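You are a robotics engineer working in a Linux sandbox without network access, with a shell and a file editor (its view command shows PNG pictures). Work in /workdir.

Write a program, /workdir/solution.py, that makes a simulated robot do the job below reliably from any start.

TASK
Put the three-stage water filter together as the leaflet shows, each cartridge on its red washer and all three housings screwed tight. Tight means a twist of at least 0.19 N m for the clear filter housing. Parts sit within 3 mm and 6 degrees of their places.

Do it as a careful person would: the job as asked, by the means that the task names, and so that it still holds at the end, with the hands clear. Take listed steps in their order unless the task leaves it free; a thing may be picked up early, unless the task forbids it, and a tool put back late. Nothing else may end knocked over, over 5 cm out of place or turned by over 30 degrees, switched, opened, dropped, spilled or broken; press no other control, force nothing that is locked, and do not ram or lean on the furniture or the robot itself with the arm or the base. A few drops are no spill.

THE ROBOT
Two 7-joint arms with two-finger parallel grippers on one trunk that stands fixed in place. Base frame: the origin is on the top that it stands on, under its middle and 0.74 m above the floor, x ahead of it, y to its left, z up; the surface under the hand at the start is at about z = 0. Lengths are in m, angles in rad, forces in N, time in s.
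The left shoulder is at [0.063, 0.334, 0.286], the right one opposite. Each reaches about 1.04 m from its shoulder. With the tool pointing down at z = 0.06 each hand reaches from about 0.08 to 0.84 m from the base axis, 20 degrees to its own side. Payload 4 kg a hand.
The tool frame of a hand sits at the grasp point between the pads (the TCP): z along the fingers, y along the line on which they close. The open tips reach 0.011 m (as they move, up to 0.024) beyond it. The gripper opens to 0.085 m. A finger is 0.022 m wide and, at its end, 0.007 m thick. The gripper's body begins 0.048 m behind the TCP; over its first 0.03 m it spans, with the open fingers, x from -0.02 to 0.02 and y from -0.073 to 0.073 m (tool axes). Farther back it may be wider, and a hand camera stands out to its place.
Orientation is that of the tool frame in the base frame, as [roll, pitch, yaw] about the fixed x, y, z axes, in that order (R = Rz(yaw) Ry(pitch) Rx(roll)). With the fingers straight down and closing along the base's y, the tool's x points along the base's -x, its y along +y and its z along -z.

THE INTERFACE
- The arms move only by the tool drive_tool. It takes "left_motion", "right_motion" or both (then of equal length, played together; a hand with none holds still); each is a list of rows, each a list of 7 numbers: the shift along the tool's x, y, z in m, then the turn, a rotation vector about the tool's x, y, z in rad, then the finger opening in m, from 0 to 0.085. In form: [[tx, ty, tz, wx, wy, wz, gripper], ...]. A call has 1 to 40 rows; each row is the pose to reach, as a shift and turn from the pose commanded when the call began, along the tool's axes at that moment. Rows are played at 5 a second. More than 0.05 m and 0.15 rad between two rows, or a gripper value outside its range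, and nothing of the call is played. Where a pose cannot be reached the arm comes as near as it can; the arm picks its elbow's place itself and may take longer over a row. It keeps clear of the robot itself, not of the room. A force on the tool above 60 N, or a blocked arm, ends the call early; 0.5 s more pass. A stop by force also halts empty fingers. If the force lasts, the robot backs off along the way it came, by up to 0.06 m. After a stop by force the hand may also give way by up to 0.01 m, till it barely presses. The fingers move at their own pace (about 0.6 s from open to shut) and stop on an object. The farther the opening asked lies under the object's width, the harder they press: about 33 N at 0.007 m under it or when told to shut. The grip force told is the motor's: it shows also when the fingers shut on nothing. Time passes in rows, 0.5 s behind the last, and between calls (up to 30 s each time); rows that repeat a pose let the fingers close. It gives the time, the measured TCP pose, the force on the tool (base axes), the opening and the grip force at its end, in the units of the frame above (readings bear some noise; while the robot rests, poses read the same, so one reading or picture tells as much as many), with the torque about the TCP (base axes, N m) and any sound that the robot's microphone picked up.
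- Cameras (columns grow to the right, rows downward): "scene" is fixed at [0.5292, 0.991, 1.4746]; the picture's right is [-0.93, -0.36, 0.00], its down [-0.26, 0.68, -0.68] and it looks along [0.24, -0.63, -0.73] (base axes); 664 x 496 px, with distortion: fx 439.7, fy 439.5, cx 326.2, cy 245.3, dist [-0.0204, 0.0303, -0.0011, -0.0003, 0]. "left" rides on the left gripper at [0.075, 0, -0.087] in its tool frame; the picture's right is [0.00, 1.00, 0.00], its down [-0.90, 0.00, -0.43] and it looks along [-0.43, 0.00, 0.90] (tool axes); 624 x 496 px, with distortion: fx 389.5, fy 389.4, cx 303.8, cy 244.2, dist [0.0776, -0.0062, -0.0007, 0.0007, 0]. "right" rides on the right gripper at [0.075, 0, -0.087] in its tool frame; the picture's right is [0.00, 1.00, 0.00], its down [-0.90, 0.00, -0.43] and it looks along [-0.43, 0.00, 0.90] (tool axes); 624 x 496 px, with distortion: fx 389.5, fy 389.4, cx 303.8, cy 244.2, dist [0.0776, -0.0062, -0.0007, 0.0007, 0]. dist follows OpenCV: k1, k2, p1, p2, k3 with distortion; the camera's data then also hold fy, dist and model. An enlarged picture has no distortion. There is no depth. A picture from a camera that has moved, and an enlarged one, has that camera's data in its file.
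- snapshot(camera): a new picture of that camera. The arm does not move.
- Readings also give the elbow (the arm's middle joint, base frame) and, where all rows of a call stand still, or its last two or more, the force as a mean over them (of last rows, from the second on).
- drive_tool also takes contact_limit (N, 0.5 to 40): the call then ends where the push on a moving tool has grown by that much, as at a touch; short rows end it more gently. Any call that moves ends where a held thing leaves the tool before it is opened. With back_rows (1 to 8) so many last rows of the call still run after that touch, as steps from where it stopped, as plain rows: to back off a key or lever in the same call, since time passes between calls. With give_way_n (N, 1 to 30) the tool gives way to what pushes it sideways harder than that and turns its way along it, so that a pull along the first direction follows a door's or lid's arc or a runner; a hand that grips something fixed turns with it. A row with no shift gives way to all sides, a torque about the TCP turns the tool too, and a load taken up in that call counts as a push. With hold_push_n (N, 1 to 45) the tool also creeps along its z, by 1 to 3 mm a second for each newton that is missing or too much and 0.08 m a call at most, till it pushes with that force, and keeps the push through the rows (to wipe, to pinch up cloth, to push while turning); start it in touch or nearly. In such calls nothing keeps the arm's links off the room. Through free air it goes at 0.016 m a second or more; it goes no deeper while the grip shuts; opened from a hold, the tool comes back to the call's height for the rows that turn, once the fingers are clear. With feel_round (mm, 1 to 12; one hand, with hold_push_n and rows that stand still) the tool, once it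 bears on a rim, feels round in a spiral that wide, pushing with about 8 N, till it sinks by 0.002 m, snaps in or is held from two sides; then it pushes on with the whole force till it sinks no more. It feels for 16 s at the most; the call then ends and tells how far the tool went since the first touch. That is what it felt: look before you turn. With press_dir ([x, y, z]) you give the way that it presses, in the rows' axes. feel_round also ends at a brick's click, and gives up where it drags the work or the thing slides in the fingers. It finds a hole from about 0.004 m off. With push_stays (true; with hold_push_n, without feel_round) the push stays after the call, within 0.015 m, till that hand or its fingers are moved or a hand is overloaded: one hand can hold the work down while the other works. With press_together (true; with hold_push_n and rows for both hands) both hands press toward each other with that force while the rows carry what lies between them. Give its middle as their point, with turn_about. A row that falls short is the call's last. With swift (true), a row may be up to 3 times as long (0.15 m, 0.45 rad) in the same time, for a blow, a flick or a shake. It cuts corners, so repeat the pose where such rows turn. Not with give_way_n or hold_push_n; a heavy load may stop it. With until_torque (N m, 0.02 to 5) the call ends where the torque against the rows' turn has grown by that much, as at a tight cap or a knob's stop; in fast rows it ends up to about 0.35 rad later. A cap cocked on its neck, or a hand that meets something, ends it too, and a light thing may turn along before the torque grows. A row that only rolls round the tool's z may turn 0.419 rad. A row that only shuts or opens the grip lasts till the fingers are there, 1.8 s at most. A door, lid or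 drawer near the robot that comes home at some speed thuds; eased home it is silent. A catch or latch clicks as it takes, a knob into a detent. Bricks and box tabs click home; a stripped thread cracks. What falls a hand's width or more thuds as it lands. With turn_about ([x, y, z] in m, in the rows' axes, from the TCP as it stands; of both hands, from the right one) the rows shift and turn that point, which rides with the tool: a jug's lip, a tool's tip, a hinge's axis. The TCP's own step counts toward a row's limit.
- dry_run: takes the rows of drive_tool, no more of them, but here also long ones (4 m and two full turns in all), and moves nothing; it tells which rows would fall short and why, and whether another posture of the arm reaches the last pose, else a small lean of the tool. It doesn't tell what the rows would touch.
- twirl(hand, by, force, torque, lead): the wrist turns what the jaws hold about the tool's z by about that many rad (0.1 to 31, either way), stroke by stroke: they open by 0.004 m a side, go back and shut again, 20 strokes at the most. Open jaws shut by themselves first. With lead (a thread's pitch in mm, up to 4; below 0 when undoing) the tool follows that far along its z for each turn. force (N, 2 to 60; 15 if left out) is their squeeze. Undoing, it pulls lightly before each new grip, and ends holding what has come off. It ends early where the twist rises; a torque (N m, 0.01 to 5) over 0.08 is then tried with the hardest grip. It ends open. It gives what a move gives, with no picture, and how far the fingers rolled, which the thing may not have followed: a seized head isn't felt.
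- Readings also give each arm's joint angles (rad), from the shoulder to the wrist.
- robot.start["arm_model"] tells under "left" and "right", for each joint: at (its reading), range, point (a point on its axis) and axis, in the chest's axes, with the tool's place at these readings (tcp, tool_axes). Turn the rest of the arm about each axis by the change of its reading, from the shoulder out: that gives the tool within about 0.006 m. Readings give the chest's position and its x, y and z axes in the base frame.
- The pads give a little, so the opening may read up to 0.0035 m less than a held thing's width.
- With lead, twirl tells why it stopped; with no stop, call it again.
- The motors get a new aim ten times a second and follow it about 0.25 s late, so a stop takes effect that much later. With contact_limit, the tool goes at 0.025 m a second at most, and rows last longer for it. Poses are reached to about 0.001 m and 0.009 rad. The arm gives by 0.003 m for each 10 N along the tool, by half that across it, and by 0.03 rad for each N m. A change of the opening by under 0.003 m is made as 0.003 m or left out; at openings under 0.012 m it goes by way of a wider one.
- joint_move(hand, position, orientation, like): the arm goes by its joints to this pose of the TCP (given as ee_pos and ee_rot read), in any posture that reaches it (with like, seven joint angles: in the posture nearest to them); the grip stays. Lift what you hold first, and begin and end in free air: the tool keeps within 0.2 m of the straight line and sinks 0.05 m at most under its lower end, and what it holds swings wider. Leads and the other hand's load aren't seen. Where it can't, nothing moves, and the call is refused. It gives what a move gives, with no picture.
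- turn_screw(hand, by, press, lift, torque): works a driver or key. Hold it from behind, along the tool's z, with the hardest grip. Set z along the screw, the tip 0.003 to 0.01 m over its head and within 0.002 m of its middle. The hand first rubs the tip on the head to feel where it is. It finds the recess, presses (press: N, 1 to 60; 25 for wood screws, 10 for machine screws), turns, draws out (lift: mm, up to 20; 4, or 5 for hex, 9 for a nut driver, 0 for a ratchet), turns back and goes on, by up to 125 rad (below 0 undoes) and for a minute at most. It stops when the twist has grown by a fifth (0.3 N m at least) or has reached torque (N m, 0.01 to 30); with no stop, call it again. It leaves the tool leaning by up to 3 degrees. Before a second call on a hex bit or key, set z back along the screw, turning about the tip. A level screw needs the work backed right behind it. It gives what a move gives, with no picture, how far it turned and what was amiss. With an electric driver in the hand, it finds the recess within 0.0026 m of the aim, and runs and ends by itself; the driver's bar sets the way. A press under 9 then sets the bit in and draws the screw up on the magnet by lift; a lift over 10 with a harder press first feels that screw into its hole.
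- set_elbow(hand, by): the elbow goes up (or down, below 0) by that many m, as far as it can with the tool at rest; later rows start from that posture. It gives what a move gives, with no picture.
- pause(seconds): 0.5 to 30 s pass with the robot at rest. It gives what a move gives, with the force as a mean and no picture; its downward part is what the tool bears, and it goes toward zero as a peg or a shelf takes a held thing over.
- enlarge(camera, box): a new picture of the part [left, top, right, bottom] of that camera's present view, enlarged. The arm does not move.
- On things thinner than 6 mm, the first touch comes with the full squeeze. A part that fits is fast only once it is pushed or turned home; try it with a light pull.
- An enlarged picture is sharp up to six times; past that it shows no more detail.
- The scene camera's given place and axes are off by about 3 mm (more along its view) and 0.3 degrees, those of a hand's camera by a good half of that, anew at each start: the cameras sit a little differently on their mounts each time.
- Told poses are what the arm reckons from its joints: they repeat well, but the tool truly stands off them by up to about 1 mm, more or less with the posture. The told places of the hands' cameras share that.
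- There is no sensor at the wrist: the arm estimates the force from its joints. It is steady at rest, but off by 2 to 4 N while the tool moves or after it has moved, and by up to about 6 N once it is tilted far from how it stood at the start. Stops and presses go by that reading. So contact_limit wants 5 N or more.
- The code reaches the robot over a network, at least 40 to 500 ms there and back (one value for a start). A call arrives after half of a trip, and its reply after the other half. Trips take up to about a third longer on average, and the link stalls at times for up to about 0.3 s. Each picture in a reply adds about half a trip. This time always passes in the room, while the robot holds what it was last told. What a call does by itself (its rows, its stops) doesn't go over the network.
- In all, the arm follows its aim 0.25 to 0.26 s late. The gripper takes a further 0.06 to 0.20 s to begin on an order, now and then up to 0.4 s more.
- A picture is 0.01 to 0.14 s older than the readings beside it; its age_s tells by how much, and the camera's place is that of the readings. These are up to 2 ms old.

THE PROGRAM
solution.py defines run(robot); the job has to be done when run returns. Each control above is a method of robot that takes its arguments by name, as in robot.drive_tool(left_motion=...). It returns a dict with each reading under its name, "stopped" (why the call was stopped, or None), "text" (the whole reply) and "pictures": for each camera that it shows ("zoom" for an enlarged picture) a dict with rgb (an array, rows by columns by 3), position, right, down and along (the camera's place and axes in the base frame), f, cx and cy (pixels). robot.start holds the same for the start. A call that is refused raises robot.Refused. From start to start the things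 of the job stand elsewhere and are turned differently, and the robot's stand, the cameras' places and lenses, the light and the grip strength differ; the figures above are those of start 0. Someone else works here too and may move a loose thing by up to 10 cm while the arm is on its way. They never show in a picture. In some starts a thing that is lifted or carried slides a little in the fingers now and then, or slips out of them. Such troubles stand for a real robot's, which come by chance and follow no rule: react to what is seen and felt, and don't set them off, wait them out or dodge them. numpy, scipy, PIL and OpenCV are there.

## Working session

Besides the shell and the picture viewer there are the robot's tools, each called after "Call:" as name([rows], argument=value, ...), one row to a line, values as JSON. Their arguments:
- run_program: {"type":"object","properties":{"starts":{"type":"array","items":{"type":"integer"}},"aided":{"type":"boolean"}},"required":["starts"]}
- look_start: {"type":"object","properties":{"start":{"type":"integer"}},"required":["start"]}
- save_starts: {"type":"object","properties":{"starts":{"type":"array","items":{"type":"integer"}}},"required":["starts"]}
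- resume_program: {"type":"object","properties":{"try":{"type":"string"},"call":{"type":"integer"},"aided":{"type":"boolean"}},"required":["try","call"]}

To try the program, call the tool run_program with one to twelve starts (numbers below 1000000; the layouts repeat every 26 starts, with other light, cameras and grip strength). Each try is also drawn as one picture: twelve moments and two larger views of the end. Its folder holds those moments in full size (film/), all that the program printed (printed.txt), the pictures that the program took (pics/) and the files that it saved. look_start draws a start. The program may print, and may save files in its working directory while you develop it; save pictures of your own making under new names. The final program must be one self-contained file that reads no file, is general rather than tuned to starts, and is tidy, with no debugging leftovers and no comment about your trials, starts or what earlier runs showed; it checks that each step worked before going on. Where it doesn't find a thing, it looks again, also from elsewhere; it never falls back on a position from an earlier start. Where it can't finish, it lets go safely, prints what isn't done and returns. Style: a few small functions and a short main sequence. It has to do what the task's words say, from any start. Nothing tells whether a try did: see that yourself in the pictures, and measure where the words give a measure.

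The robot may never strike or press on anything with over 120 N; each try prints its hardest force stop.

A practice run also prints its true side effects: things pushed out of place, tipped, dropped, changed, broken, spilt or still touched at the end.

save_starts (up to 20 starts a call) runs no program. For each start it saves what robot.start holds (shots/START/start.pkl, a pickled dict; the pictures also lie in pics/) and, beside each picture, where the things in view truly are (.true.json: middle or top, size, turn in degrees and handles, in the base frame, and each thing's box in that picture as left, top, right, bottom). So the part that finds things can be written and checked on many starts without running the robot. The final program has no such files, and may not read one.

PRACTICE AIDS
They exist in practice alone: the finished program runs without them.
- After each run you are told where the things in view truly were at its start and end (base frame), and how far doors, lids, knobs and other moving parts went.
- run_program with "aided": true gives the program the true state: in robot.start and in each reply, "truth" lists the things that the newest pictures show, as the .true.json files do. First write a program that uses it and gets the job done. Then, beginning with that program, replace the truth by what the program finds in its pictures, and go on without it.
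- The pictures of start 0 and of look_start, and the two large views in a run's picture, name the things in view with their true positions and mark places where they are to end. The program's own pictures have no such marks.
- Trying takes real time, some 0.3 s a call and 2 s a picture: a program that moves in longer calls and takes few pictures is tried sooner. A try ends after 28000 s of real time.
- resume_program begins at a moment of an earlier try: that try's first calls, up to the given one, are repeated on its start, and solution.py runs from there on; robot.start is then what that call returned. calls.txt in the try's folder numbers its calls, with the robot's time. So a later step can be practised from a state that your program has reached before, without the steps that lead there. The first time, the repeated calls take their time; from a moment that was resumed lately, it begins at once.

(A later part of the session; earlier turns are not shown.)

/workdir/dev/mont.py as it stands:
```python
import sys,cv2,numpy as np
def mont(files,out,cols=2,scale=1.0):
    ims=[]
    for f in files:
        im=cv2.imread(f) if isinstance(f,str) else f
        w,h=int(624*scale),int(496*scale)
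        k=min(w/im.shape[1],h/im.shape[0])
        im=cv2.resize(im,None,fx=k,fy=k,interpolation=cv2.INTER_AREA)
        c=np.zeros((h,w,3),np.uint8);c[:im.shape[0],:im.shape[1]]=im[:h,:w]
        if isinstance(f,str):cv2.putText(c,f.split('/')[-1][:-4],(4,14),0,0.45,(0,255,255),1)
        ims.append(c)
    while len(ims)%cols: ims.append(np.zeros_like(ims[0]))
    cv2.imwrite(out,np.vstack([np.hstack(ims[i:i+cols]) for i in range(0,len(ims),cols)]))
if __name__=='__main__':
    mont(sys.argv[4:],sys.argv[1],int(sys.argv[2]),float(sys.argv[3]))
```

```bash
cd /workdir && sed -n 800,1159p solution.py
```

```text
def falls(kind):
    """The ways in which a part may come down, level or propped on something, as its foot's height and its attitudes."""
    if kind is WASHER:
        return [(z, [np.eye(3)]) for z in (0.002, BASE_TOP, WASHER.seat + 0.008)]
    headings = turn(UP, np.radians(np.arange(0, 360, 10)))
    return [(kind.radius + 0.006 + max(-slope, 0) * kind.height, headings @ turn(Y, np.pi / 2 - slope)) for slope in (0, 0.4, -0.4)]


def fallen_guesses(views, last, z, attitudes):
    """Poses in which a part may lie, near where it was last known to be; a cartridge is taken to have toppled away from there."""
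    kind, guesses = last.kind, [last]
    for foot, axes in search(views, LYING[kind], grid(0.007, z, last.foot[:2], (0.35, 0.35)), attitudes, 0.007, 5):
        guess = Part(kind, foot, axes[:, 2])
        backward = kind in SIDES and (guess.middle - last.foot) @ guess.axis < 0
        guesses.append(Part(kind, foot + kind.height * guess.axis, -guess.axis) if backward else guess)
    return guesses


def find_part(views, kind, known):
    """The part of this kind that shows best: standing on its tray or else fallen near one of the known ones."""
    places = search(views, UPRIGHT[kind], grid(0.005, kind.rest), [np.eye(3)], 0.005, 5)
    seen = [at_rest(views, kind, place, 0.005) for place, _ in places]
    for fall in falls(kind):
        if all(part.score < CLEAR or not colour_fits(views, part) for part in seen):
            seen += [anyhow(views, guess, 0.01) for last in known for guess in fallen_guesses(views, last, *fall)]
    seen = [part for part in seen if part.score > (FAINT if part.at_rest and kind not in SIDES else FAIR)
            and colour_fits(views, part) and clearance(part.middle, REAR) > 0]
    if not seen:
        raise Trouble(f"a {kind.name} is not in sight")
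    return max(seen, key=lambda part: part.score)


def review(views, bench):
    """Counts the fitted parts that no longer show on their sockets as loose again."""
    for stage in range(3):
        for part in bench.stack(stage)[:0:-1]:
            if bench.turned[stage] or shows(examine(views, part, 0.004 * LEVEL)):
                break
            bench.fitted.remove((part.kind, stage))
            bench.loose.append(part)


def read_bench(views, bench):
    """Finds the base, the leaflet and all loose parts; each is taken out of the pictures once it is found."""
    def blank(*things):
        for view, points in product(views, things):
            view.blank(points)

    views = [view.fresh() for view in views]
    bench.base, bench.leaflet = find_fixture(views, "base", bench.base), find_fixture(views, "leaflet", bench.leaflet)
    review(views, bench)
    blank(placed(bench.leaflet, LEAFLET), *[bench.seated(*step).points(0.003) for step in bench.fitted])
    seen = {last: anyhow(views, last, 0.01) for last in bench.loose}
    loose = [part for part in seen.values() if part.score > CLEAR]
    blank(*[part.points(0.003) for part in loose])
    wanted = Counter(step[0] for step in STEPS if step not in bench.fitted) - Counter(part.kind for part in loose)
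    for kind in wanted.elements():
        if kind is HOUSING:
            blank(placed(bench.base, 1.03 * PLATE))
        loose.append(find_part(views, kind, [last for last in seen if last.kind is kind and seen[last] not in loose]))
        blank(loose[-1].points(0.003))
    bench.loose, bench.homes = loose, bench.homes or [replace(part) for part in loose]


def confirm(view, bench, part, tolerance, least_score):
    """Checks that a part shows on the base where it is supposed to, and corrects the base's place by it."""
    seen = examine([view], part, 0.006 * LEVEL)
    if seen.score < least_score or np.linalg.norm(seen.foot - part.foot) > tolerance:
        raise Trouble(f"the {part.kind.name} is not in its place")
    bench.base[:2] += (seen.foot - part.foot)[:2]


# ---------------------------------------------------------------- the job

ATTEMPTS, RECOVERIES = 6, 12
SPAN = 0.64  # how far to its side a hand may be when it first swings
NUDGE, TIGHT = 0.05, 0.3  # rad, N m; the twist asked for is 0.19 N m
LOOKOUTS = [(0.42, 0.15), (0.42, -0.15), (0.3, 0), (0.55, 0.2), (0.55, -0.2), (0.4, 0.4), (0.4, -0.4), (0.4, 0.6), (0.4, -0.6)]


def unexplored(arms, bench):
    """What the arms keep out of till the table has been looked at: all that is low, or far to one side."""
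    solids = REAR + [block([[0, 0, 1, 0.28]])]
    for arm in arms:
        in_use = (arm.link_points(arm.q) @ arm.outward).max() + 0.08
        past_base = 0 if bench.base is None else 0.5 + bench.base[1] * arm.outward[1]
        solids += beyond(max(0.355, in_use, past_base) * arm.outward, arm.outward)
    return solids


def look_round(arms, bench, place):
    """Pictures of the table from high over a place, with the wrist turned to four sides."""
    arm, solids, views = arms[int(place[1] < 0)], bench.solids() if bench.homes else unexplored(arms, bench), []
    stance = best_stance(arm, [(np.array([max(place[0], 0.25), place[1], 0.39]), downward(0))], solids, arm.q)
    if stance:
        rolls = np.sort((stance.q[6] + YAWS[::6] + np.pi) % (2 * np.pi) - np.pi).clip(-2.9, 2.9)[::1 if arm.q[6] < 0 else -1]
        postures = np.column_stack([np.tile(stance.q[:6], (4, 1)), rolls])
    if not stance or gaps(arm, postures, solids).min() < 0.005:
        raise Trouble("there is no room to look from")
    make_room(arm, [stance.q], solids)
    arm.grip(WIDE)
    for q in postures:
        travel(arm, q, solids)
        views.append(arm.look())
    arm.camera.calibrate(views)
    return views


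def survey(arms, bench):
    """Looks over the middle of the table and past both ends of the base, and from more places while something is missing."""
    views, first = [], LOOKOUTS[:2] if abs(arms[0].p[1]) < abs(arms[1].p[1]) else LOOKOUTS[1::-1]
    for places in [first] + [[place] for place in LOOKOUTS[2:]]:
        try:
            for place in places:
                views += look_round(arms, bench, place)
            bench.base = find_fixture(views, "base", bench.base)
            for end in placed(bench.base, np.outer([-0.3, 0.3], X))[:, :2]:
                if all(np.linalg.norm(view.p[:2] - end) > 0.2 for view in views):
                    with suppress(Trouble):
                        views += look_round(arms, bench, end)
            return read_bench(views, bench)
        except Trouble as trouble:
            print(f"Looking again: {trouble}.")
    raise Trouble("not all parts are found")


def glide(arm, p, axes=None):
    stopped = arm.slide(p, axes)
    if stopped:
        raise Trouble(f"the {arm.side} hand was stopped ({stopped})")


def lower(arm, p):
    """Lowers the hand till it is there or touches something; gives the height that it fell short by."""
    arm.slide(p, step=0.004, contact_limit=8)
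    return arm.p[2] - p[2]


def approach(bench, plan):
    """Brings the open hand just over the part; gives the pose for gripping it, or None if it lies otherwise than planned."""
    arm, part, kind = plan.arm, plan.part, plan.part.kind
    planned, views = replace(part), []
    make_room(arm, [plan.pick.q, plan.put.q], bench.solids())
    arm.grip(2 * kind.radius + kind.play)
    travel(arm, plan.pick.q, bench.solids())
    for shift in (0.01, 0.005):
        views.append(arm.look())
        seen = anyhow(views, part, shift)
        if seen.score > (FAIR if part.lying else FAINT):
            part.foot, part.axis = seen.foot, seen.axis
        elif not part.lying:
            raise Trouble(f"the {kind.name} is no longer where it was")
        if np.linalg.norm(part.middle - planned.middle) > 0.012 or part.axis @ planned.axis < 0.98 or planned.at_rest > part.at_rest:
            return None
        p, axes = planned.carry(plan.pick.p, plan.pick.axes, part)
        rise = part.points()[:, 2].max() + 0.012 - (p + finger_points(arm.opening) @ axes.T)[:, 2].min()
        glide(arm, p + rise * UP, axes)
    return p


def pick(arm, bench, part, p):
    kind = part.kind
    short = lower(arm, p)
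    if short > (0.003 if part.at_rest or kind is WASHER else 0.008):
        tips = [arm.p + arm.axes @ [0, side * (arm.opening / 2 + 0.005), tip_reach(arm.opening)] for side in (-1, 1)]
        bench.bumps += [cylinder(tip * [1, 1, 0], tip + 0.005 * UP, 0.008) for tip in tips]
        raise Trouble(f"the fingers do not get round the {kind.name}")
    if short > 0.001 and not part.at_rest:
        glide(arm, arm.p + 0.002 * UP)
    arm.grip(2 * kind.radius - 0.012)
    if not arm.holds(kind):
        raise Trouble(f"the fingers missed the {kind.name}")
    arm.hold(part)


def gauge(arm, view):
    """Measures how far the held part has slid and swung in the fingers."""
    held, kind = arm.held(), arm.load.kind
    if kind is WASHER:
        seen = examine([view], held, [0.005 * UP])
    else:
        shifts, swing = [0.012 * UP, 0.004 * np.cross(arm.axes[:, 1], UP)], [0.06 * arm.axes[:, 1]]
        seen = examine([view], replace(held, foot=held.foot - 0.004 * UP), shifts, swing, -arm.load.foot @ arm.load.axis, HELD)
    if shows(seen):
        arm.hold(seen)


def put(arm, part, target):
    """Sets the held part down, feeling for the way in if it catches on something, and lets go."""
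    def caught(margin=0.0):
        return arm.holds(kind) and arm.held().middle[2] > target.middle[2] + snag + margin

    kind = part.kind
    snag = kind.snag if target.foot[2] > BASE_TOP else 0.009
    p, axes = arm.held().carry(arm.p, arm.axes, target)
    for rise in (kind.entry, kind.entry - 0.003):
        glide(arm, p + rise * UP, axes)
    lower(arm, p - 0.005 * UP)
    if caught():
        gauge(arm, arm.look())
    if caught():
        arm.drive([[0] * 6 + [arm.opening]] * 3, hold_push_n=10, feel_round=4, press_dir=(-UP @ arm.axes).tolist())
    if caught(0.004):
        raise Trouble(f"the {kind.name} does not go into its place")
    arm.grip(2 * kind.radius + kind.play)
    arm.load, part.foot, part.axis = None, target.foot, target.axis
    glide(arm, arm.p + 0.09 * UP)


def deliver(bench, plan, stage):
    """Takes the held part to a stage, or with none to its target; if that fails, it goes back to where it came from."""
    arm, part, kind = plan.arm, plan.part, plan.part.kind
    try:
        glide(arm, arm.p + LIFT * UP)
        travel(arm, plan.put.q, bench.solids(part))
        if stage is not None:
            glide(arm, plan.put.p + past_camera(kind, plan.put.axes)[-1], plan.put.axes)
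        view = arm.look()
        gauge(arm, view)
        if stage is not None:
            confirm(view, bench, bench.stack(stage)[-1], 0.012, FAINT)
        put(arm, part, plan.target if stage is None else bench.seated(kind, stage))
    except Trouble:
        if arm.holds(kind):
            arm.slide(arm.p + max(arm.forward(plan.put.q)[2][0, 2] - arm.p[2], 0) * UP)
            travel(arm, plan.pick.q, bench.solids(part))
            gauge(arm, arm.look())
            put(arm, part, part)
        elif arm.load:
            part.foot, part.axis = arm.held().foot, arm.held().axis
        raise


def fit(arms, bench, kind, stage):
    """Puts a part of this kind on a socket, unless one has slipped into place there."""
    for _ in range(ATTEMPTS):
        seat = bench.seated(kind, stage)
        plan = plan_fit(arms, bench, seat)
        p = approach(bench, plan)
        if p is None:
            continue
        if np.linalg.norm(plan.part.foot - seat.foot) < 0.005:
            glide(plan.arm, p + 0.09 * UP)
        else:
            pick(plan.arm, bench, plan.part, p)
            deliver(bench, plan, stage if plan.target is seat else None)
            if plan.target is not seat:
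                continue
        confirm(plan.arm.look(), bench, plan.part, 0.004, FAINT if kind is HOUSING else FAIR)
        bench.loose.remove(plan.part)
        bench.fitted.append((kind, stage))
        bench.bumps.clear()
        return
    raise Trouble(f"the {kind.name} does not get to its socket")


def tighten(arm, down, sweep, least):
    """Nudges the housing on, by `least` and then till it resists; gives whether it did within the hand's sweep."""
    def nudge():
        arm.spin(NUDGE, down)
        return arm.twist

    unloaded, twists = np.mean([nudge() for _ in range(4)]), []
    arm.grip(2 * HOUSING.radius - 0.012)
    for angle in np.arange(NUDGE, sweep - 4 * NUDGE, NUDGE):
        twists.append(nudge() - unloaded)
        if angle > least and sum(twists[-4:]) > 4 * TIGHT:
            return True
    return False


def wind(arm, bench, stage, axes, sweep):
    """Screws the housing between the open fingers down, stroke by stroke; gives whether it came tight."""
    for _ in range(int(THREAD / sweep) + ATTEMPTS):
        rest = THREAD - bench.turned[stage]
        if rest > 0.5:
            arm.grip(2 * HOUSING.radius - 0.012)
            arm.spin(min(sweep, rest - 0.3), -axes[2], until_torque=0.6)
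        tight = rest <= 0.5 and tighten(arm, -axes[2], sweep, rest)
        arm.grip(STROKE_OPENING)
        angle = -Rotation.from_matrix(arm.axes @ axes.T).as_rotvec()[2]
        bench.turned[stage] += angle if rest > 0.5 else angle - 4 * NUDGE
        if tight:
            return True
        arm.spin(-angle, -axes[2])
    return False


def screw(arms, bench, stage):
    arm, sweep, stance = plan_strokes(arms, bench, bench.seated(HOUSING, stage))
    make_room(arm, [stance.q], bench.solids())
    arm.grip(STROKE_OPENING)
    travel(arm, stance.q, bench.solids())
    view = arm.look()
    for kind in (HOUSING, STEPS[3 + stage][0]):
        confirm(view, bench, bench.seated(kind, stage), 0.012, FAIR)
    p = bench.seated(HOUSING, stage).grasp_place(downward(0), HOUSING.depth)
    glide(arm, p + 0.04 * UP, stance.axes)
    if lower(arm, p) > 0.003:
        raise Trouble("the fingers do not get round the housing")
    if not wind(arm, bench, stage, stance.axes, sweep):
        raise Trouble("the housing does not come tight")
    bench.tight.append(stage)
    glide(arm, arm.p + 0.07 * UP)


def draw_in(arms):
    """Brings a hand that is far out to the side straight in, since a swing from there could sweep along a wall."""
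    for arm in arms:
        if arm.p @ arm.outward > SPAN:
            glide(arm, arm.p + (SPAN - arm.p @ arm.outward) * arm.outward)


def withdraw(arms):
    """Lets go of what a hand still holds, once it stands on something, and raises both hands."""
    for arm in arms:
        if arm.load and arm.holds(arm.load.kind):
            lower(arm, arm.p - arm.held().points()[:, 2].min() * UP)
        if arm.load or arm.width - arm.opening > 0.003:
            arm.grip(min(arm.opening + 0.03, WIDE))
        arm.load = None
        arm.slide(arm.p + max(0.33 - arm.p[2], 0) * UP)


def assemble(arms, bench):
    """Does what is still to do, in the leaflet's order."""
    for kind, stage in STEPS:
        if (kind, stage) not in bench.fitted:
            fit(arms, bench, kind, stage)
        if kind is HOUSING and stage not in bench.tight:
            screw(arms, bench, stage)


def persist(arms, bench):
    """Assembles the filter; after any trouble the robot draws back, looks at the table anew and goes on from what it finds."""
    for _ in range(RECOVERIES):
        try:
            return assemble(arms, bench)
        except Trouble as trouble:
            print(f"Trying again: {trouble}.")
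            withdraw(arms)
            survey(arms, bench)
    assemble(arms, bench)


def run(robot):
    arms, bench = [Arm(robot, "left"), Arm(robot, "right")], Bench()
    arms[0].other, arms[1].other = arms[::-1]
    try:
        draw_in(arms)
        withdraw(arms)
        survey(arms, bench)
        persist(arms, bench)
        print("The filter is assembled.")
    except (Trouble, robot.Refused) as trouble:
        undone = [f"fitting the {kind.name} of stage {stage + 1}" for kind, stage in STEPS if (kind, stage) not in bench.fitted]
        undone += [f"tightening stage {stage + 1}" for stage in range(3) if stage not in bench.tight]
        print(f"Giving up: {trouble}. Not done: {', '.join(undone)}.")
    withdraw(arms)
```

```bash
cd /workdir && cut -c1-110 runs/040_start175/calls.txt | sed -n 40,270p | awk 'NR%1==0' | cut -c1-70 | paste - - | column -t -s$'\t' | head -130; cat dev/rp.py | head -60
```

```text
# replay of an unaided run's pictures
from vd import *
exec(src('p1_geo','p2_arm','p3a_bench','p3b_plan','p4a','p4b','p4c'));G=globals()
F0=data.frames('035_start116')
def mount(side):
    f0=[f for f in F0 if f['side']==side][0];p0=cam.load(f0['file'])
    return np.array([p0['right'],p0['down'],p0['along']])@f0['axes'],(np.array(p0['position'])-f0['p'])@f0['axes']
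class Run:
    def __init__(s,run):
        s.run=run;s.cams={}
        s.files=sorted(glob.glob(f'/workdir/runs/{run}/pics/*.png'),key=lambda f:int(f.split('/')[-1].split('_')[0]))
        s.files=[f for f in s.files if '/000_' not in f]
        for side in('left','right'):
            fs=[f for f in s.files if side in f.split('/')[-1]][:4];p,ax,pic=s.pose(fs[0],side)
            s.cams[side]=Camera(pic,p,ax);s.cams[side].calibrate([s.view(f) for f in fs])
    def pose(s,file,side):
        M,E=mount(side);p=cam.load(file)
        u,_,vt=np.linalg.svd(np.linalg.inv(np.array([p['right'],p['down'],p['along']]))@M);ax=u@vt
        return np.array(p['position'])-ax@E,ax,p
    def view(s,n,w=.085):
        file=n if isinstance(n,str) else glob.glob(f'/workdir/runs/{s.run}/pics/{n:03d}_*.png')[0]
        side='left' if 'left' in file.split('/')[-1] else 'right';p,ax,pic=s.pose(file,side)
        return View(s.cams[side],pic['rgb'],p,ax,w)bash: column: command not found
```

```bash
cd /workdir && sed -n 1,330p runs/040_start175/calls.txt | grep -n -i -E "snapshot" | cut -c1-60 | tr '\n' ';' ; echo; P=runs/040_start175/pics; python dev/mont.py /tmp/m175.png 4 0.62 $P/054_left.png $P/056_left.png $P/065_left.png $P/072_left.png $P/077_left.png $P/079_left.png $P/090_left.png $P/096_left.png $P/101_left.png $P/103_left.png $P/114_left.png $P/120_left.png; python dev/mont.py /tmp/m175b.png 4 0.62 $P/125_left.png $P/127_left.png $P/136_left.png $P/142_left.png $P/148_left.png $P/151_left.png $P/159_left.png $P/166_left.png $P/170_left.png $P/172_left.png $P/182_left.png $P/188_left.png
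```

```text
6:6 5.9 s snapshot;8:8 11.4 s snapshot;10:10 16.9 s snapshot;12:12 22.4 s snapshot;16:16 28.6 s snapshot;18:18 34.1 s snapshot;20:20 39.6 s snapshot;22:22 45.1 s snapshot;26:26 59.2 s snapshot;28:28 64.7 s snapshot;30:30 70.2 s snapshot;32:32 75.7 s snapshot;39:39 125.6 s snapshot;41:41 127.2 s snapshot;49:49 138.5 s snapshot;55:55 145.3 s snapshot;59:59 152.6 s snapshot;61:61 154.3 s snapshot;70:70 168.3 s snapshot;76:76 175.3 s snapshot;80:80 184.2 s snapshot;82:82 185.8 s snapshot;91:91 200.0 s snapshot;97:97 206.7 s snapshot;101:101 214.6 s snapshot;103:103 216.0 s snapshot;111:111 226.8 s snapshot;117:117 233.4 s snapshot;122:122 247.8 s snapshot;124:124 249.2 s snapshot;132:132 261.2 s snapshot;138:138 267.6 s snapshot;142:142 274.8 s snapshot;144:144 276.2 s snapshot;153:153 291.2 s snapshot;158:158 299.7 s snapshot;168:168 310.9 s snapshot;170:170 316.4 s snapshot;172:172 322.1 s snapshot;174:174 327.5 s snapshot;178:178 337.4 s snapshot;180:180 343.0 s snapshot;182:182 348.5 s snapshot;184:184 353.9 s snapshot;188:188 360.4 s snapshot;190:190 365.9 s snapshot;192:192 371.5 s snapshot;194:194 377.0 s snapshot;197:197 380.6 s snapshot;199:199 386.1 s snapshot;201:201 391.6 s snapshot;203:203 397.1 s snapshot;208:208 415.0 s snapshot;210:210 416.5 s snapshot;219:219 431.2 s snapshot;225:225 437.7 s snapshot;232:232 453.9 s snapshot;234:234 455.4 s snapshot;244:244 472.4 s snapshot;248:248 481.3 s snapshot;252:252 490.4 s snapshot;255:255 495.6 s snapshot;322:322 587.5 s snapshot;324:324 589.0 s snapshot;
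```

View /tmp/m175.png

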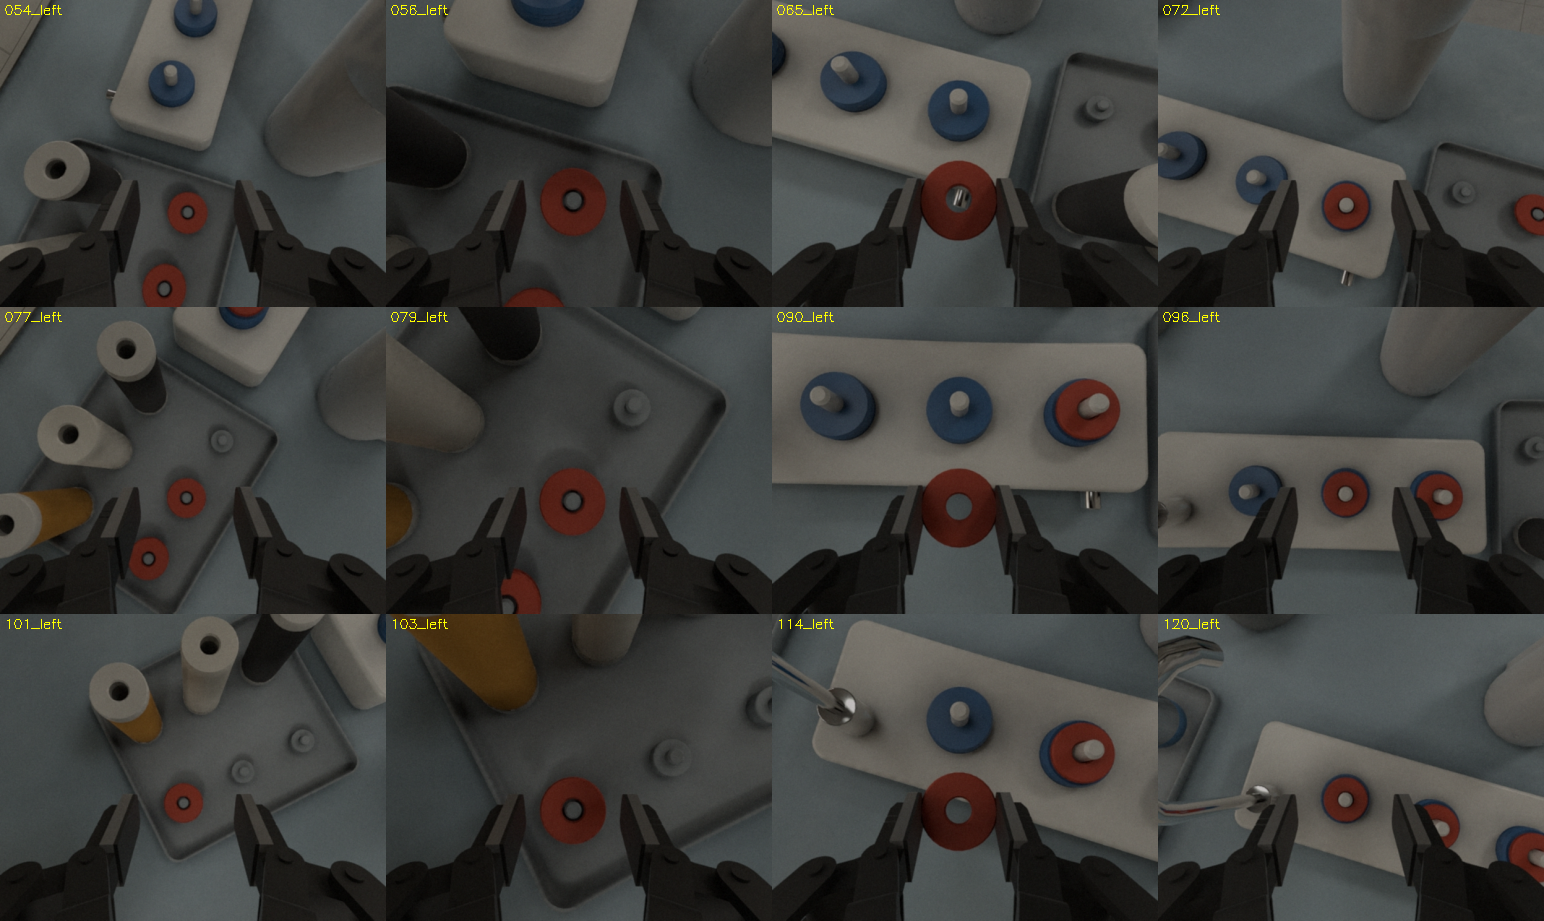

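View /tmp/m175b.png

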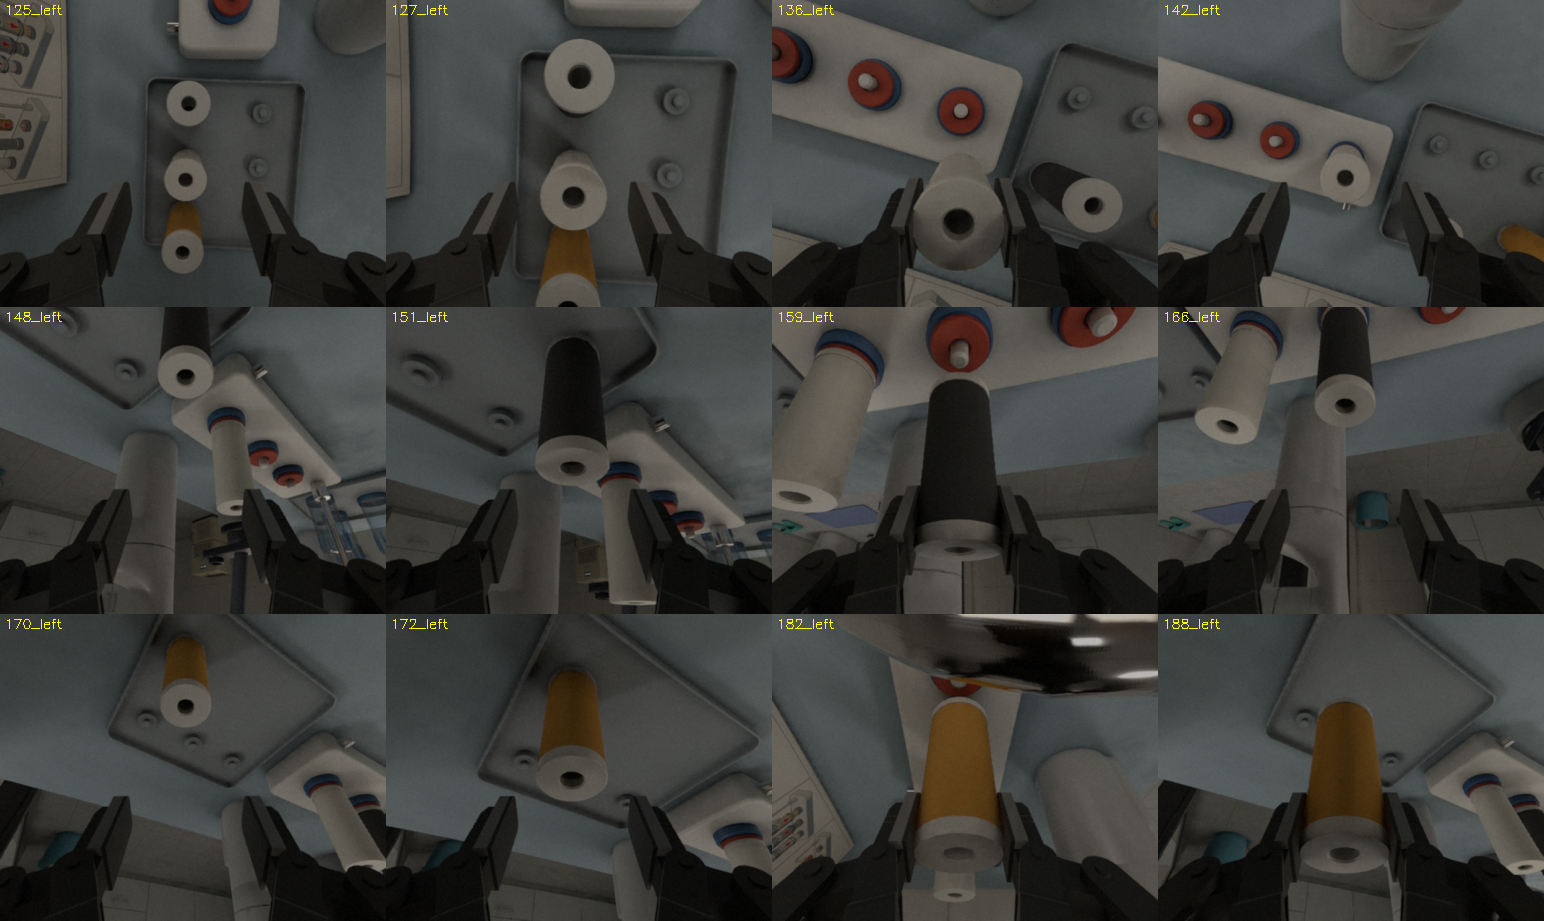

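```bash
cd /workdir && P=runs/040_start175/pics; python dev/mont.py /tmp/m175c.png 3 0.8 $P/182_left.png $P/244_left.png $P/246_left.png $P/255_left.png $P/262_left.png $P/269_right.png; cat dev/build.sh; ls dev dev/old/v33; grep -n shunned solution.py
```

```text
#!/bin/bash
cd /workdir/dev; cat p1_geo.py p2_arm.py p3a_bench.py p3b_plan.py p4a.py p4b.py p4c.py p5_task.py "$@" > /workdir/solution.py; wc -l /workdir/solution.py
dev:
a1.py
a2.py
a3.py
a4.py
a5.py
aid.py
b1.py
b2.py
b3.py
b4.py
b5.py
b6.py
b7.py
b8.py
b9.py
build.sh
c1.py
c2.py
c3.py
cal.py
cal2.py
cam.py
data.py
drop.py
e1.py
e2.py
e3.py
e4.py
e5.py
e6.py
e7.py
e8.py
e9.py
ed.py
f1.py
f2.py
f3.py
f4.py
f5.py
f6.py
g1.py
g2.py
g3.py
h1.py
h2.py
h3.py
h4.py
inhand.pkl
inject.py
k1.py
kin.py
layouts.pkl
layouts.py
lg.sh
lib0.py
log.py
lyingh.pkl
m1.py
m2.py
m3.py
misput.py
mock.py
mont.py
near.pkl
old
p1_geo.py
p2_arm.py
p3a_bench.py
p3b_plan.py
p4a.py
p4b.py
p4c.py
p5_task.py
par.sh
r1.py
r2.py
r3.py
rp.py
s1.py
seed1.py
seed2.py
seed3.py
shifts.pkl
t1.py
t2.py
t3.py
t4.py
t5.py
v1.py
v10.py
v11.py
v12.py
v13.py
v14.py
v2.py
v3.py
v4.py
v5.py
v6.py
v7.py
v8.py
v9.py
vd.py
vd2.py
w1.py
w2.py
w3.py
w4.py
w5.py
w6.py
w7.py
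w8.py
w9.py
x1.py
y1.py
y2.py
y3.py
y4.py
y5.py
y6.py
y6s.py
y7.py
y8.py
y9.py
z1.py
z10.py
z11.py
z12.py
z2.py
z3.py
z4.py
z5.py
z6.py
z7.py
z8.py
z9.py

dev/old/v33:
p1_geo.py
p2_arm.py
p3a_bench.py
p3b_plan.py
p4a.py
p4b.py
p4c.py
p5_task.py
189:        self.shunned = []  # postures that it failed to get to
416:        arm.shunned.append(goal)
466:            + sum(3 * (np.abs(q[0, usable] - bad).max(1) < 0.4) for bad in arm.shunned) + np.where(gap > 0.01, 0, np.inf))
```

View /tmp/m175c.png

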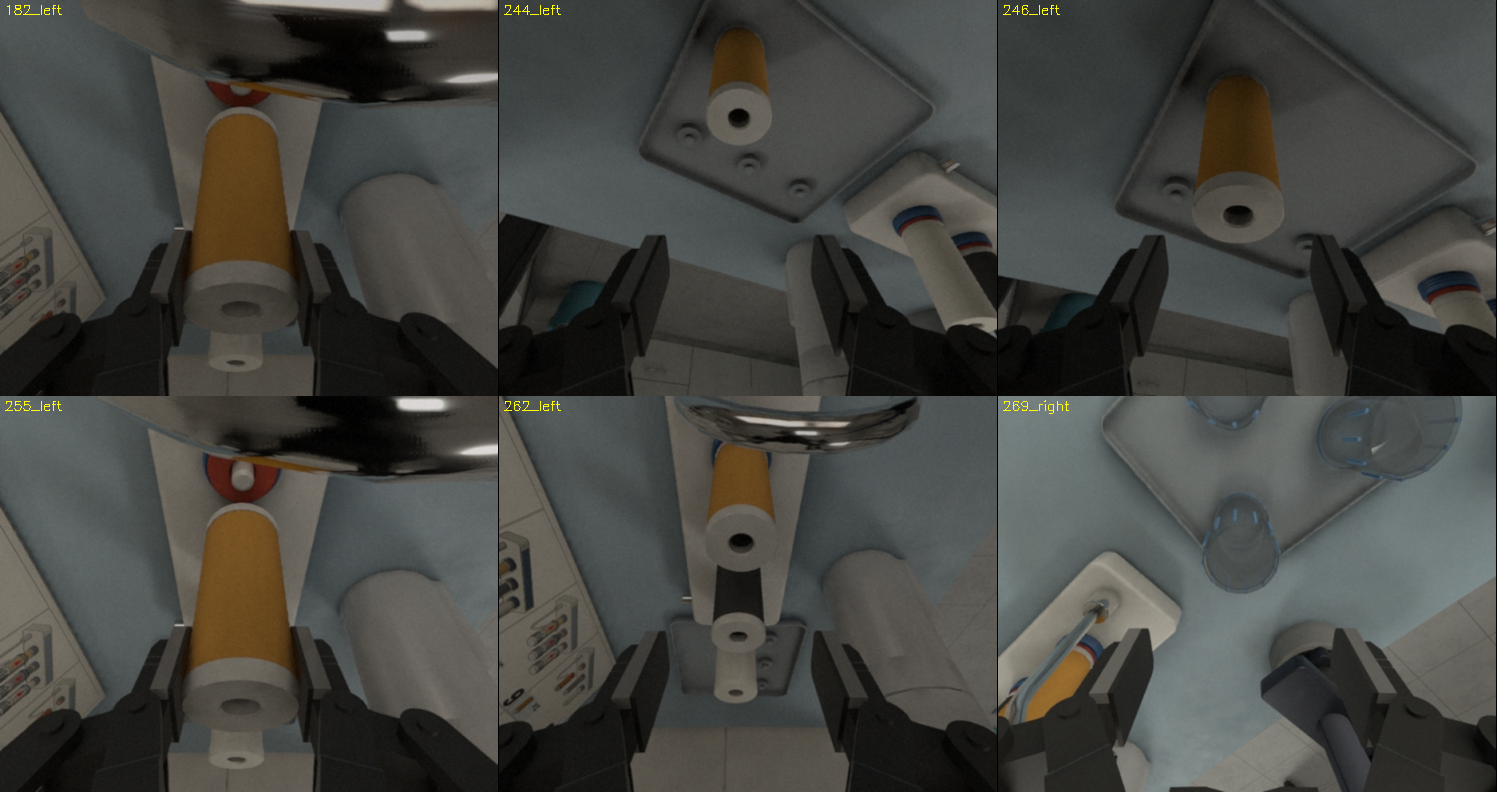

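```bash
cd /workdir/dev; ls -lt *.py | head -24; cat par.sh; cat mock.py | head -120
```

```text
-rw-r--r-- 1 agent agent   838 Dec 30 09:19 c3.py
-rw-r--r-- 1 agent agent   646 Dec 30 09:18 c2.py
-rw-r--r-- 1 agent agent  6516 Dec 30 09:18 p4c.py
-rw-r--r-- 1 agent agent  1084 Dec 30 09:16 c1.py
-rw-r--r-- 1 agent agent  1022 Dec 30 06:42 misput.py
-rw-r--r-- 1 agent agent   802 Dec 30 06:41 b9.py
-rw-r--r-- 1 agent agent 12236 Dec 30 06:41 p5_task.py
-rw-r--r-- 1 agent agent  8057 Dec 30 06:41 p4b.py
-rw-r--r-- 1 agent agent  2903 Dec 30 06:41 p4a.py
-rw-r--r-- 1 agent agent  1519 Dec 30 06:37 b8.py
-rw-r--r-- 1 agent agent   887 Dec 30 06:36 b7.py
-rw-r--r-- 1 agent agent  1728 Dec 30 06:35 b6.py
-rw-r--r-- 1 agent agent  2418 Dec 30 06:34 b5.py
-rw-r--r-- 1 agent agent   381 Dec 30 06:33 b4.py
-rw-r--r-- 1 agent agent  1544 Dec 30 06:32 b3.py
-rw-r--r-- 1 agent agent  2343 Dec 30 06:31 b2.py
-rw-r--r-- 1 agent agent  1275 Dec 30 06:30 b1.py
-rw-r--r-- 1 agent agent  1317 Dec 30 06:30 rp.py
-rw-r--r-- 1 agent agent  2029 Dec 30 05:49 a4.py
-rw-r--r-- 1 agent agent   310 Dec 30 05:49 a5.py
-rw-r--r-- 1 agent agent 11802 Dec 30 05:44 p3b_plan.py
-rw-r--r-- 1 agent agent  1489 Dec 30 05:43 a3.py
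-rw-r--r-- 1 agent agent  1771 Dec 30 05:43 a2.py
-rw-r--r-- 1 agent agent   999 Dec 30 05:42 a1.py
#!/bin/bash
# par.sh script from to
export OMP_NUM_THREADS=1 OPENBLAS_NUM_THREADS=1
(python3 $1 $(seq $2 2 $3) > /tmp/a.txt 2>&1 & python3 $1 $(seq $(($2+1)) 2 $3) > /tmp/b.txt 2>&1; wait); sort -s -n -k1,1 /tmp/a.txt /tmp/b.txt
import pickle,sys,time,traceback
import numpy as np
exec(''.join(open('/workdir/dev/'+f+'.py').read() for f in('p1_geo','p2_arm','p3a_bench','p3b_plan','p4a','p4b','p4c','p5_task')))
np.set_printoptions(precision=3,suppress=True,linewidth=200)
L=pickle.load(open('/workdir/dev/layouts.pkl','rb'))
def world(s,jit=None):
    T=L[s%26];g=lambda k:[t for t in T if k in t['name']]
    pose=lambda t,d=0:np.array([*t['centre'][:2],np.radians(t['yaw']+d)])+(0 if jit is None else jit.uniform(-1,1,3)*[.015,.008,.08])
    w=pose(g('white sed')[0]);loose=[]
    for x,c in((0,WHITE),(0.07,BLACK),(-0.07,ORANGE)):
        loose+=[Part(c,placed(w,np.array([x,0,0.004]))),Part(WASHER,placed(w,np.array([x,-0.093,0.013])))]
    h=pose(g('housing tray')[0])
    for x,y in((-0.062,-0.045),(0.062,-0.045),(0,0.045)):loose.append(Part(HOUSING,placed(h,np.array([x,y,0.004]))))
    return Bench(pose(g('base')[0]),pose(g('leaflet')[0],-90),loose,[replace(p) for p in loose])
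class Mock:
    class Refused(Exception):pass
    def __init__(s,n):
        s.start=pickle.load(open(f'/workdir/shots/{n%26}/start.pkl','rb'));s.bench=world(n,np.random.default_rng(n) if n>=26 else None)
        s.k={k:Arm(s,k) for k in('left','right')};s.t=0;s.calls=0;s.turned=0;s.warn=[];s.w={k:0.085 for k in s.k}
        for a in s.k.values():a.q=a.follow(a.q,a.p,a.axes)
    def reply(s,stopped=None):
        r={'stopped':stopped,'time':s.t};s.calls+=1;s.t+=0.7
        for k,a in s.k.items():
            _,_,p,ax=(v[0] for v in a.forward(a.q))
            r.update({k+'_ee_pos':p,k+'_ee_rot':Rotation.from_matrix(ax).as_euler('xyz'),k+'_joint angles':a.q,k+'_width':s.w[k],k+'_wrist_torque':[0,0,0.7 if s.turned>18.7 and s.w[k]<.06 else .1],k+'_force':[0,0,0]})
        return r
    def pause(s,seconds):s.t+=seconds;return s.reply()
    def joint_move(s,hand,position,orientation,like):
        a=s.k[hand];s.t+=np.abs(a.q-like).max()/0.45;a.q=np.array(like);s.turned=0;return s.reply()
    def drive_tool(s,left_motion=None,right_motion=None,**kw):
        k='left' if left_motion else 'right';rows=np.array(left_motion or right_motion);a=s.k[k]
        assert 1<=len(rows)<=40
        d=np.diff(np.vstack([np.zeros(7),rows]),axis=0)
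        assert np.linalg.norm(d[:,:3],axis=1).max()<=.05 and (np.linalg.norm(d[:,3:6],axis=1).max()<=.15 or np.abs(d[:,3:5]).max()<1e-9) and 0<=rows[-1,6]<=.085,rows
        _,_,p,ax=(v[0] for v in a.forward(a.q))
        for r in rows:
            a.q=a.follow(a.q,p+ax@r[:3],ax@Rotation.from_rotvec(r[3:6]).as_matrix());s.t+=0.2
            if a.slack(a.q)<-0.0:s.warn.append(f'limit {k} {a.q.round(2)} '+' '.join(f.name for f in traceback.extract_stack()[-6:-2]))
        o=rows[-1,6];s.w[k]=o+0.012 if min(abs(o-0.028),abs(o-0.044))<1e-6 else o
        if abs(o-.044)<1e-6:s.turned+=np.linalg.norm(rows[-1,3:6])
        return s.reply()
class Cam:
    def calibrate(s,v):pass
class V:pass
def _look(s):s.camera=Cam();v=V();v.bench=s.robot.bench;v.p=s.p;return v
Arm.look=_look
def find_fixture(v,name,known=None):return v[0].bench.base
def read_bench(v,b):
    LOG.append(len(v))
    if not b.homes:
        w=v[0].bench;b.base,b.leaflet,b.loose,b.homes=w.base,w.leaflet,w.loose,w.homes
def anyhow(v,part,shift):return replace(part,score=1)
def examine(v,part,*a):return replace(part,score=1)
LOG=[]
_print=print
def print(*a,**k):LOG.append(' '.join(map(str,a)))
if __name__=='__main__':
  for n in map(int,sys.argv[1:]):
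    m=Mock(n);t=time.time();LOG.clear()
    try:run(m);res=LOG
    except Exception as e:res='FAIL '+traceback.format_exc()[-500:]
    _print(n,res,f'sim {m.t:.0f}s calls {m.calls} cpu {time.time()-t:.0f}s',m.warn[:1],flush=True)
```

```bash
cd /workdir/dev && for f in p1_geo p2_arm p3a_bench p3b_plan p4a p4b p4c p5_task; do cmp $f.py old/v33/$f.py; done; cat y6.py; cat layouts.py | head -40; cat vd.py | head -40; nproc
```

```text
# toppled parts, end to end in the mock
from mock import *
import mock,os
from builtins import print
from f4 import cases
G=mock.__dict__
PL=[];_pf=G['plan_fit']
def pf(arms,b,seat):
    p=_pf(arms,b,seat);PL.append((('fit' if p.target is seat else 'lay' if p.target.lying else 'up')+p.arm.side[0],round(np.degrees(np.arccos(min(1,-p.put.axes[2,2])))),round(float(p.pick.cost),1),round(float(p.put.cost),1)));return p
G['plan_fit']=pf
LOW=[1];B=[None];_n=Arm.note
def note(s,r):
    x=_n(s,r)
    if B[0]: LOW[0]=min(LOW[0],min(t(s.link_points(s.q)[0]).min()-LINK_RADIUS for t in B[0].limits()+B[0].furniture()))
    return x
Arm.note=note
_jm=Mock.joint_move
def jm(s,hand,position,orientation,like):
    a=s.k[hand];o=s.k['left' if hand=='right' else 'right'];a.width=s.w[hand]
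    g=gaps(a,np.array(like),o.solids(o.q))[0]
    if g.min()<.018:raise s.Refused(f'{g.argmin()} {g.min()*1e3:.0f}')
    return _jm(s,hand,position,orientation,like)
Mock.joint_move=jm
for n in map(int,sys.argv[1:]):
    B[0]=None
    for m,arms,b,p,seat,k in cases(n):
        if os.environ.get('KS') and str(k) not in os.environ['KS']:continue
        t=time.time();PL.clear();LOG.clear();info=(p.middle[:2],round(np.degrees(heading(p.axis))));LOW[0]=1;B[0]=b;m.warn.clear()
        b.loose=[q for q in b.loose if q is p or q.kind is not HOUSING or p.kind is not HOUSING]
        try:persist(fit,arms,b,*STEPS[k]);res='OK'
        except Trouble as e:res="NO";LOG.append(" "*14+str(e));arms[0].load=arms[1].load=None
        print(n,k,res,*info,PL,[l[18:62].replace('arm does not get on','') for l in LOG if isinstance(l,str)],f'low {LOW[0]*1e3:.0f} {time.time()-t:.0f}s',len(m.warn) or '',flush=True)
        withdraw(arms);survey(arms,b)
import pickle,json,glob,numpy as np
out={}
for s in range(26):
    T=[]
    for f in glob.glob(f'shots/{s}/**/*.true.json',recursive=True):
        j=json.load(open(f)); T+= j if isinstance(j,list) else j.get('things',j)
    for f in glob.glob(f'runs/01[23]_start{s}/survey.pkl'):
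        for p in pickle.load(open(f,'rb')): T+=p['truth']
    U=[]
    for t in T:
        if not any(u['name']==t['name'] and np.linalg.norm(np.subtract(u['centre'],t['centre']))<0.03 for u in U):U.append(t)
    out[s]=U
    n=lambda k:sum(k in u['name'] for u in U)
    print(s,n('base'),n('washer'),n(' cartridge'),n('filter housing'),n('leaflet'),n('cartridge tray'),n('housing tray'),end=' | ')
pickle.dump(out,open('dev/layouts.pkl','wb'))
print(out[0][0],out[0][1])
# vision test helpers
import sys,glob,pickle,types,time
sys.path.insert(0,'/workdir/dev')
import data,cam,mont
import numpy as np
np.set_printoptions(precision=2,suppress=True,linewidth=200)
RUNS=['019_start%d'%i for i in(1,3,4,6,7,8,9,10,11,13,15,16)]+['018_start%d'%i for i in(2,5,12,35)]+['017_start14']
def tru(f,name): return [t for t in f['truth'] if name in t['name']]
def src(*fs): return ''.join(open('/workdir/dev/'+f+'.py').read() for f in fs)
def views_of(r,G,cal=True):
    F=data.frames(r);C={}
    for f in F:
        p=cam.load(f['file'])
        if f['side'] not in C: C[f['side']]=G['Camera'](p,f['p'],f['axes'])
        f['view']=G['View'](C[f['side']],p['rgb'],f['p'],f['axes'],f['width'])
    if cal:
        for s,c in C.items(): c.calibrate([f['view'] for f in F[:8] if f['side']==s])
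    return F
def first_survey(F):
    n=[f['tag']!='survey' for f in F].index(True);return F[:n]
def overlay(v,model,origin,axes,zoom=4,half=70,centre=None):
    import cv2
    img=cv2.remap(v.rgb,*v.camera.maps,cv2.INTER_LINEAR)
    fr=axes
    if model.round:
        ac=np.cross(axes[:,2],v.eye-origin);ac/=np.linalg.norm(ac);fr=np.stack([np.cross(ac,axes[:,2]),ac,axes[:,2]],1)
    P=v.pixels(origin+model.probes[:,:3]@fr.T);Q=v.pixels(origin+(model.probes[:,:3]+0.001*model.probes[:,3:6])@fr.T)
    c=P.mean(0) if centre is None else v.pixels(centre)
    M=np.array([[zoom,0,zoom*(half-c[0])],[0,zoom,zoom*(half-c[1])]],float)
    out=cv2.warpAffine(img,M,(2*half*zoom,2*half*zoom),flags=cv2.INTER_CUBIC)
    for p,q in zip(P,Q):
        a=M@[*p,1];b=M@[*q,1];cv2.circle(out,tuple(np.int32(a.round())),2,(0,255,0),-1);cv2.line(out,tuple(np.int32(a.round())),tuple(np.int32(b.round())),(255,255,0),1)
    return out
def sheet(imgs,cols,name='/workdir/view/m.png'):
    from PIL import Image
    h,w=imgs[0].shape[:2];rows=-(-len(imgs)//cols);S=np.zeros((rows*h,cols*w,3),np.uint8)
    for i,m in enumerate(imgs):S[i//cols*h:(i//cols+1)*h,i%cols*w:(i%cols+1)*w]=m
    Image.fromarray(S).save(name)
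2
```

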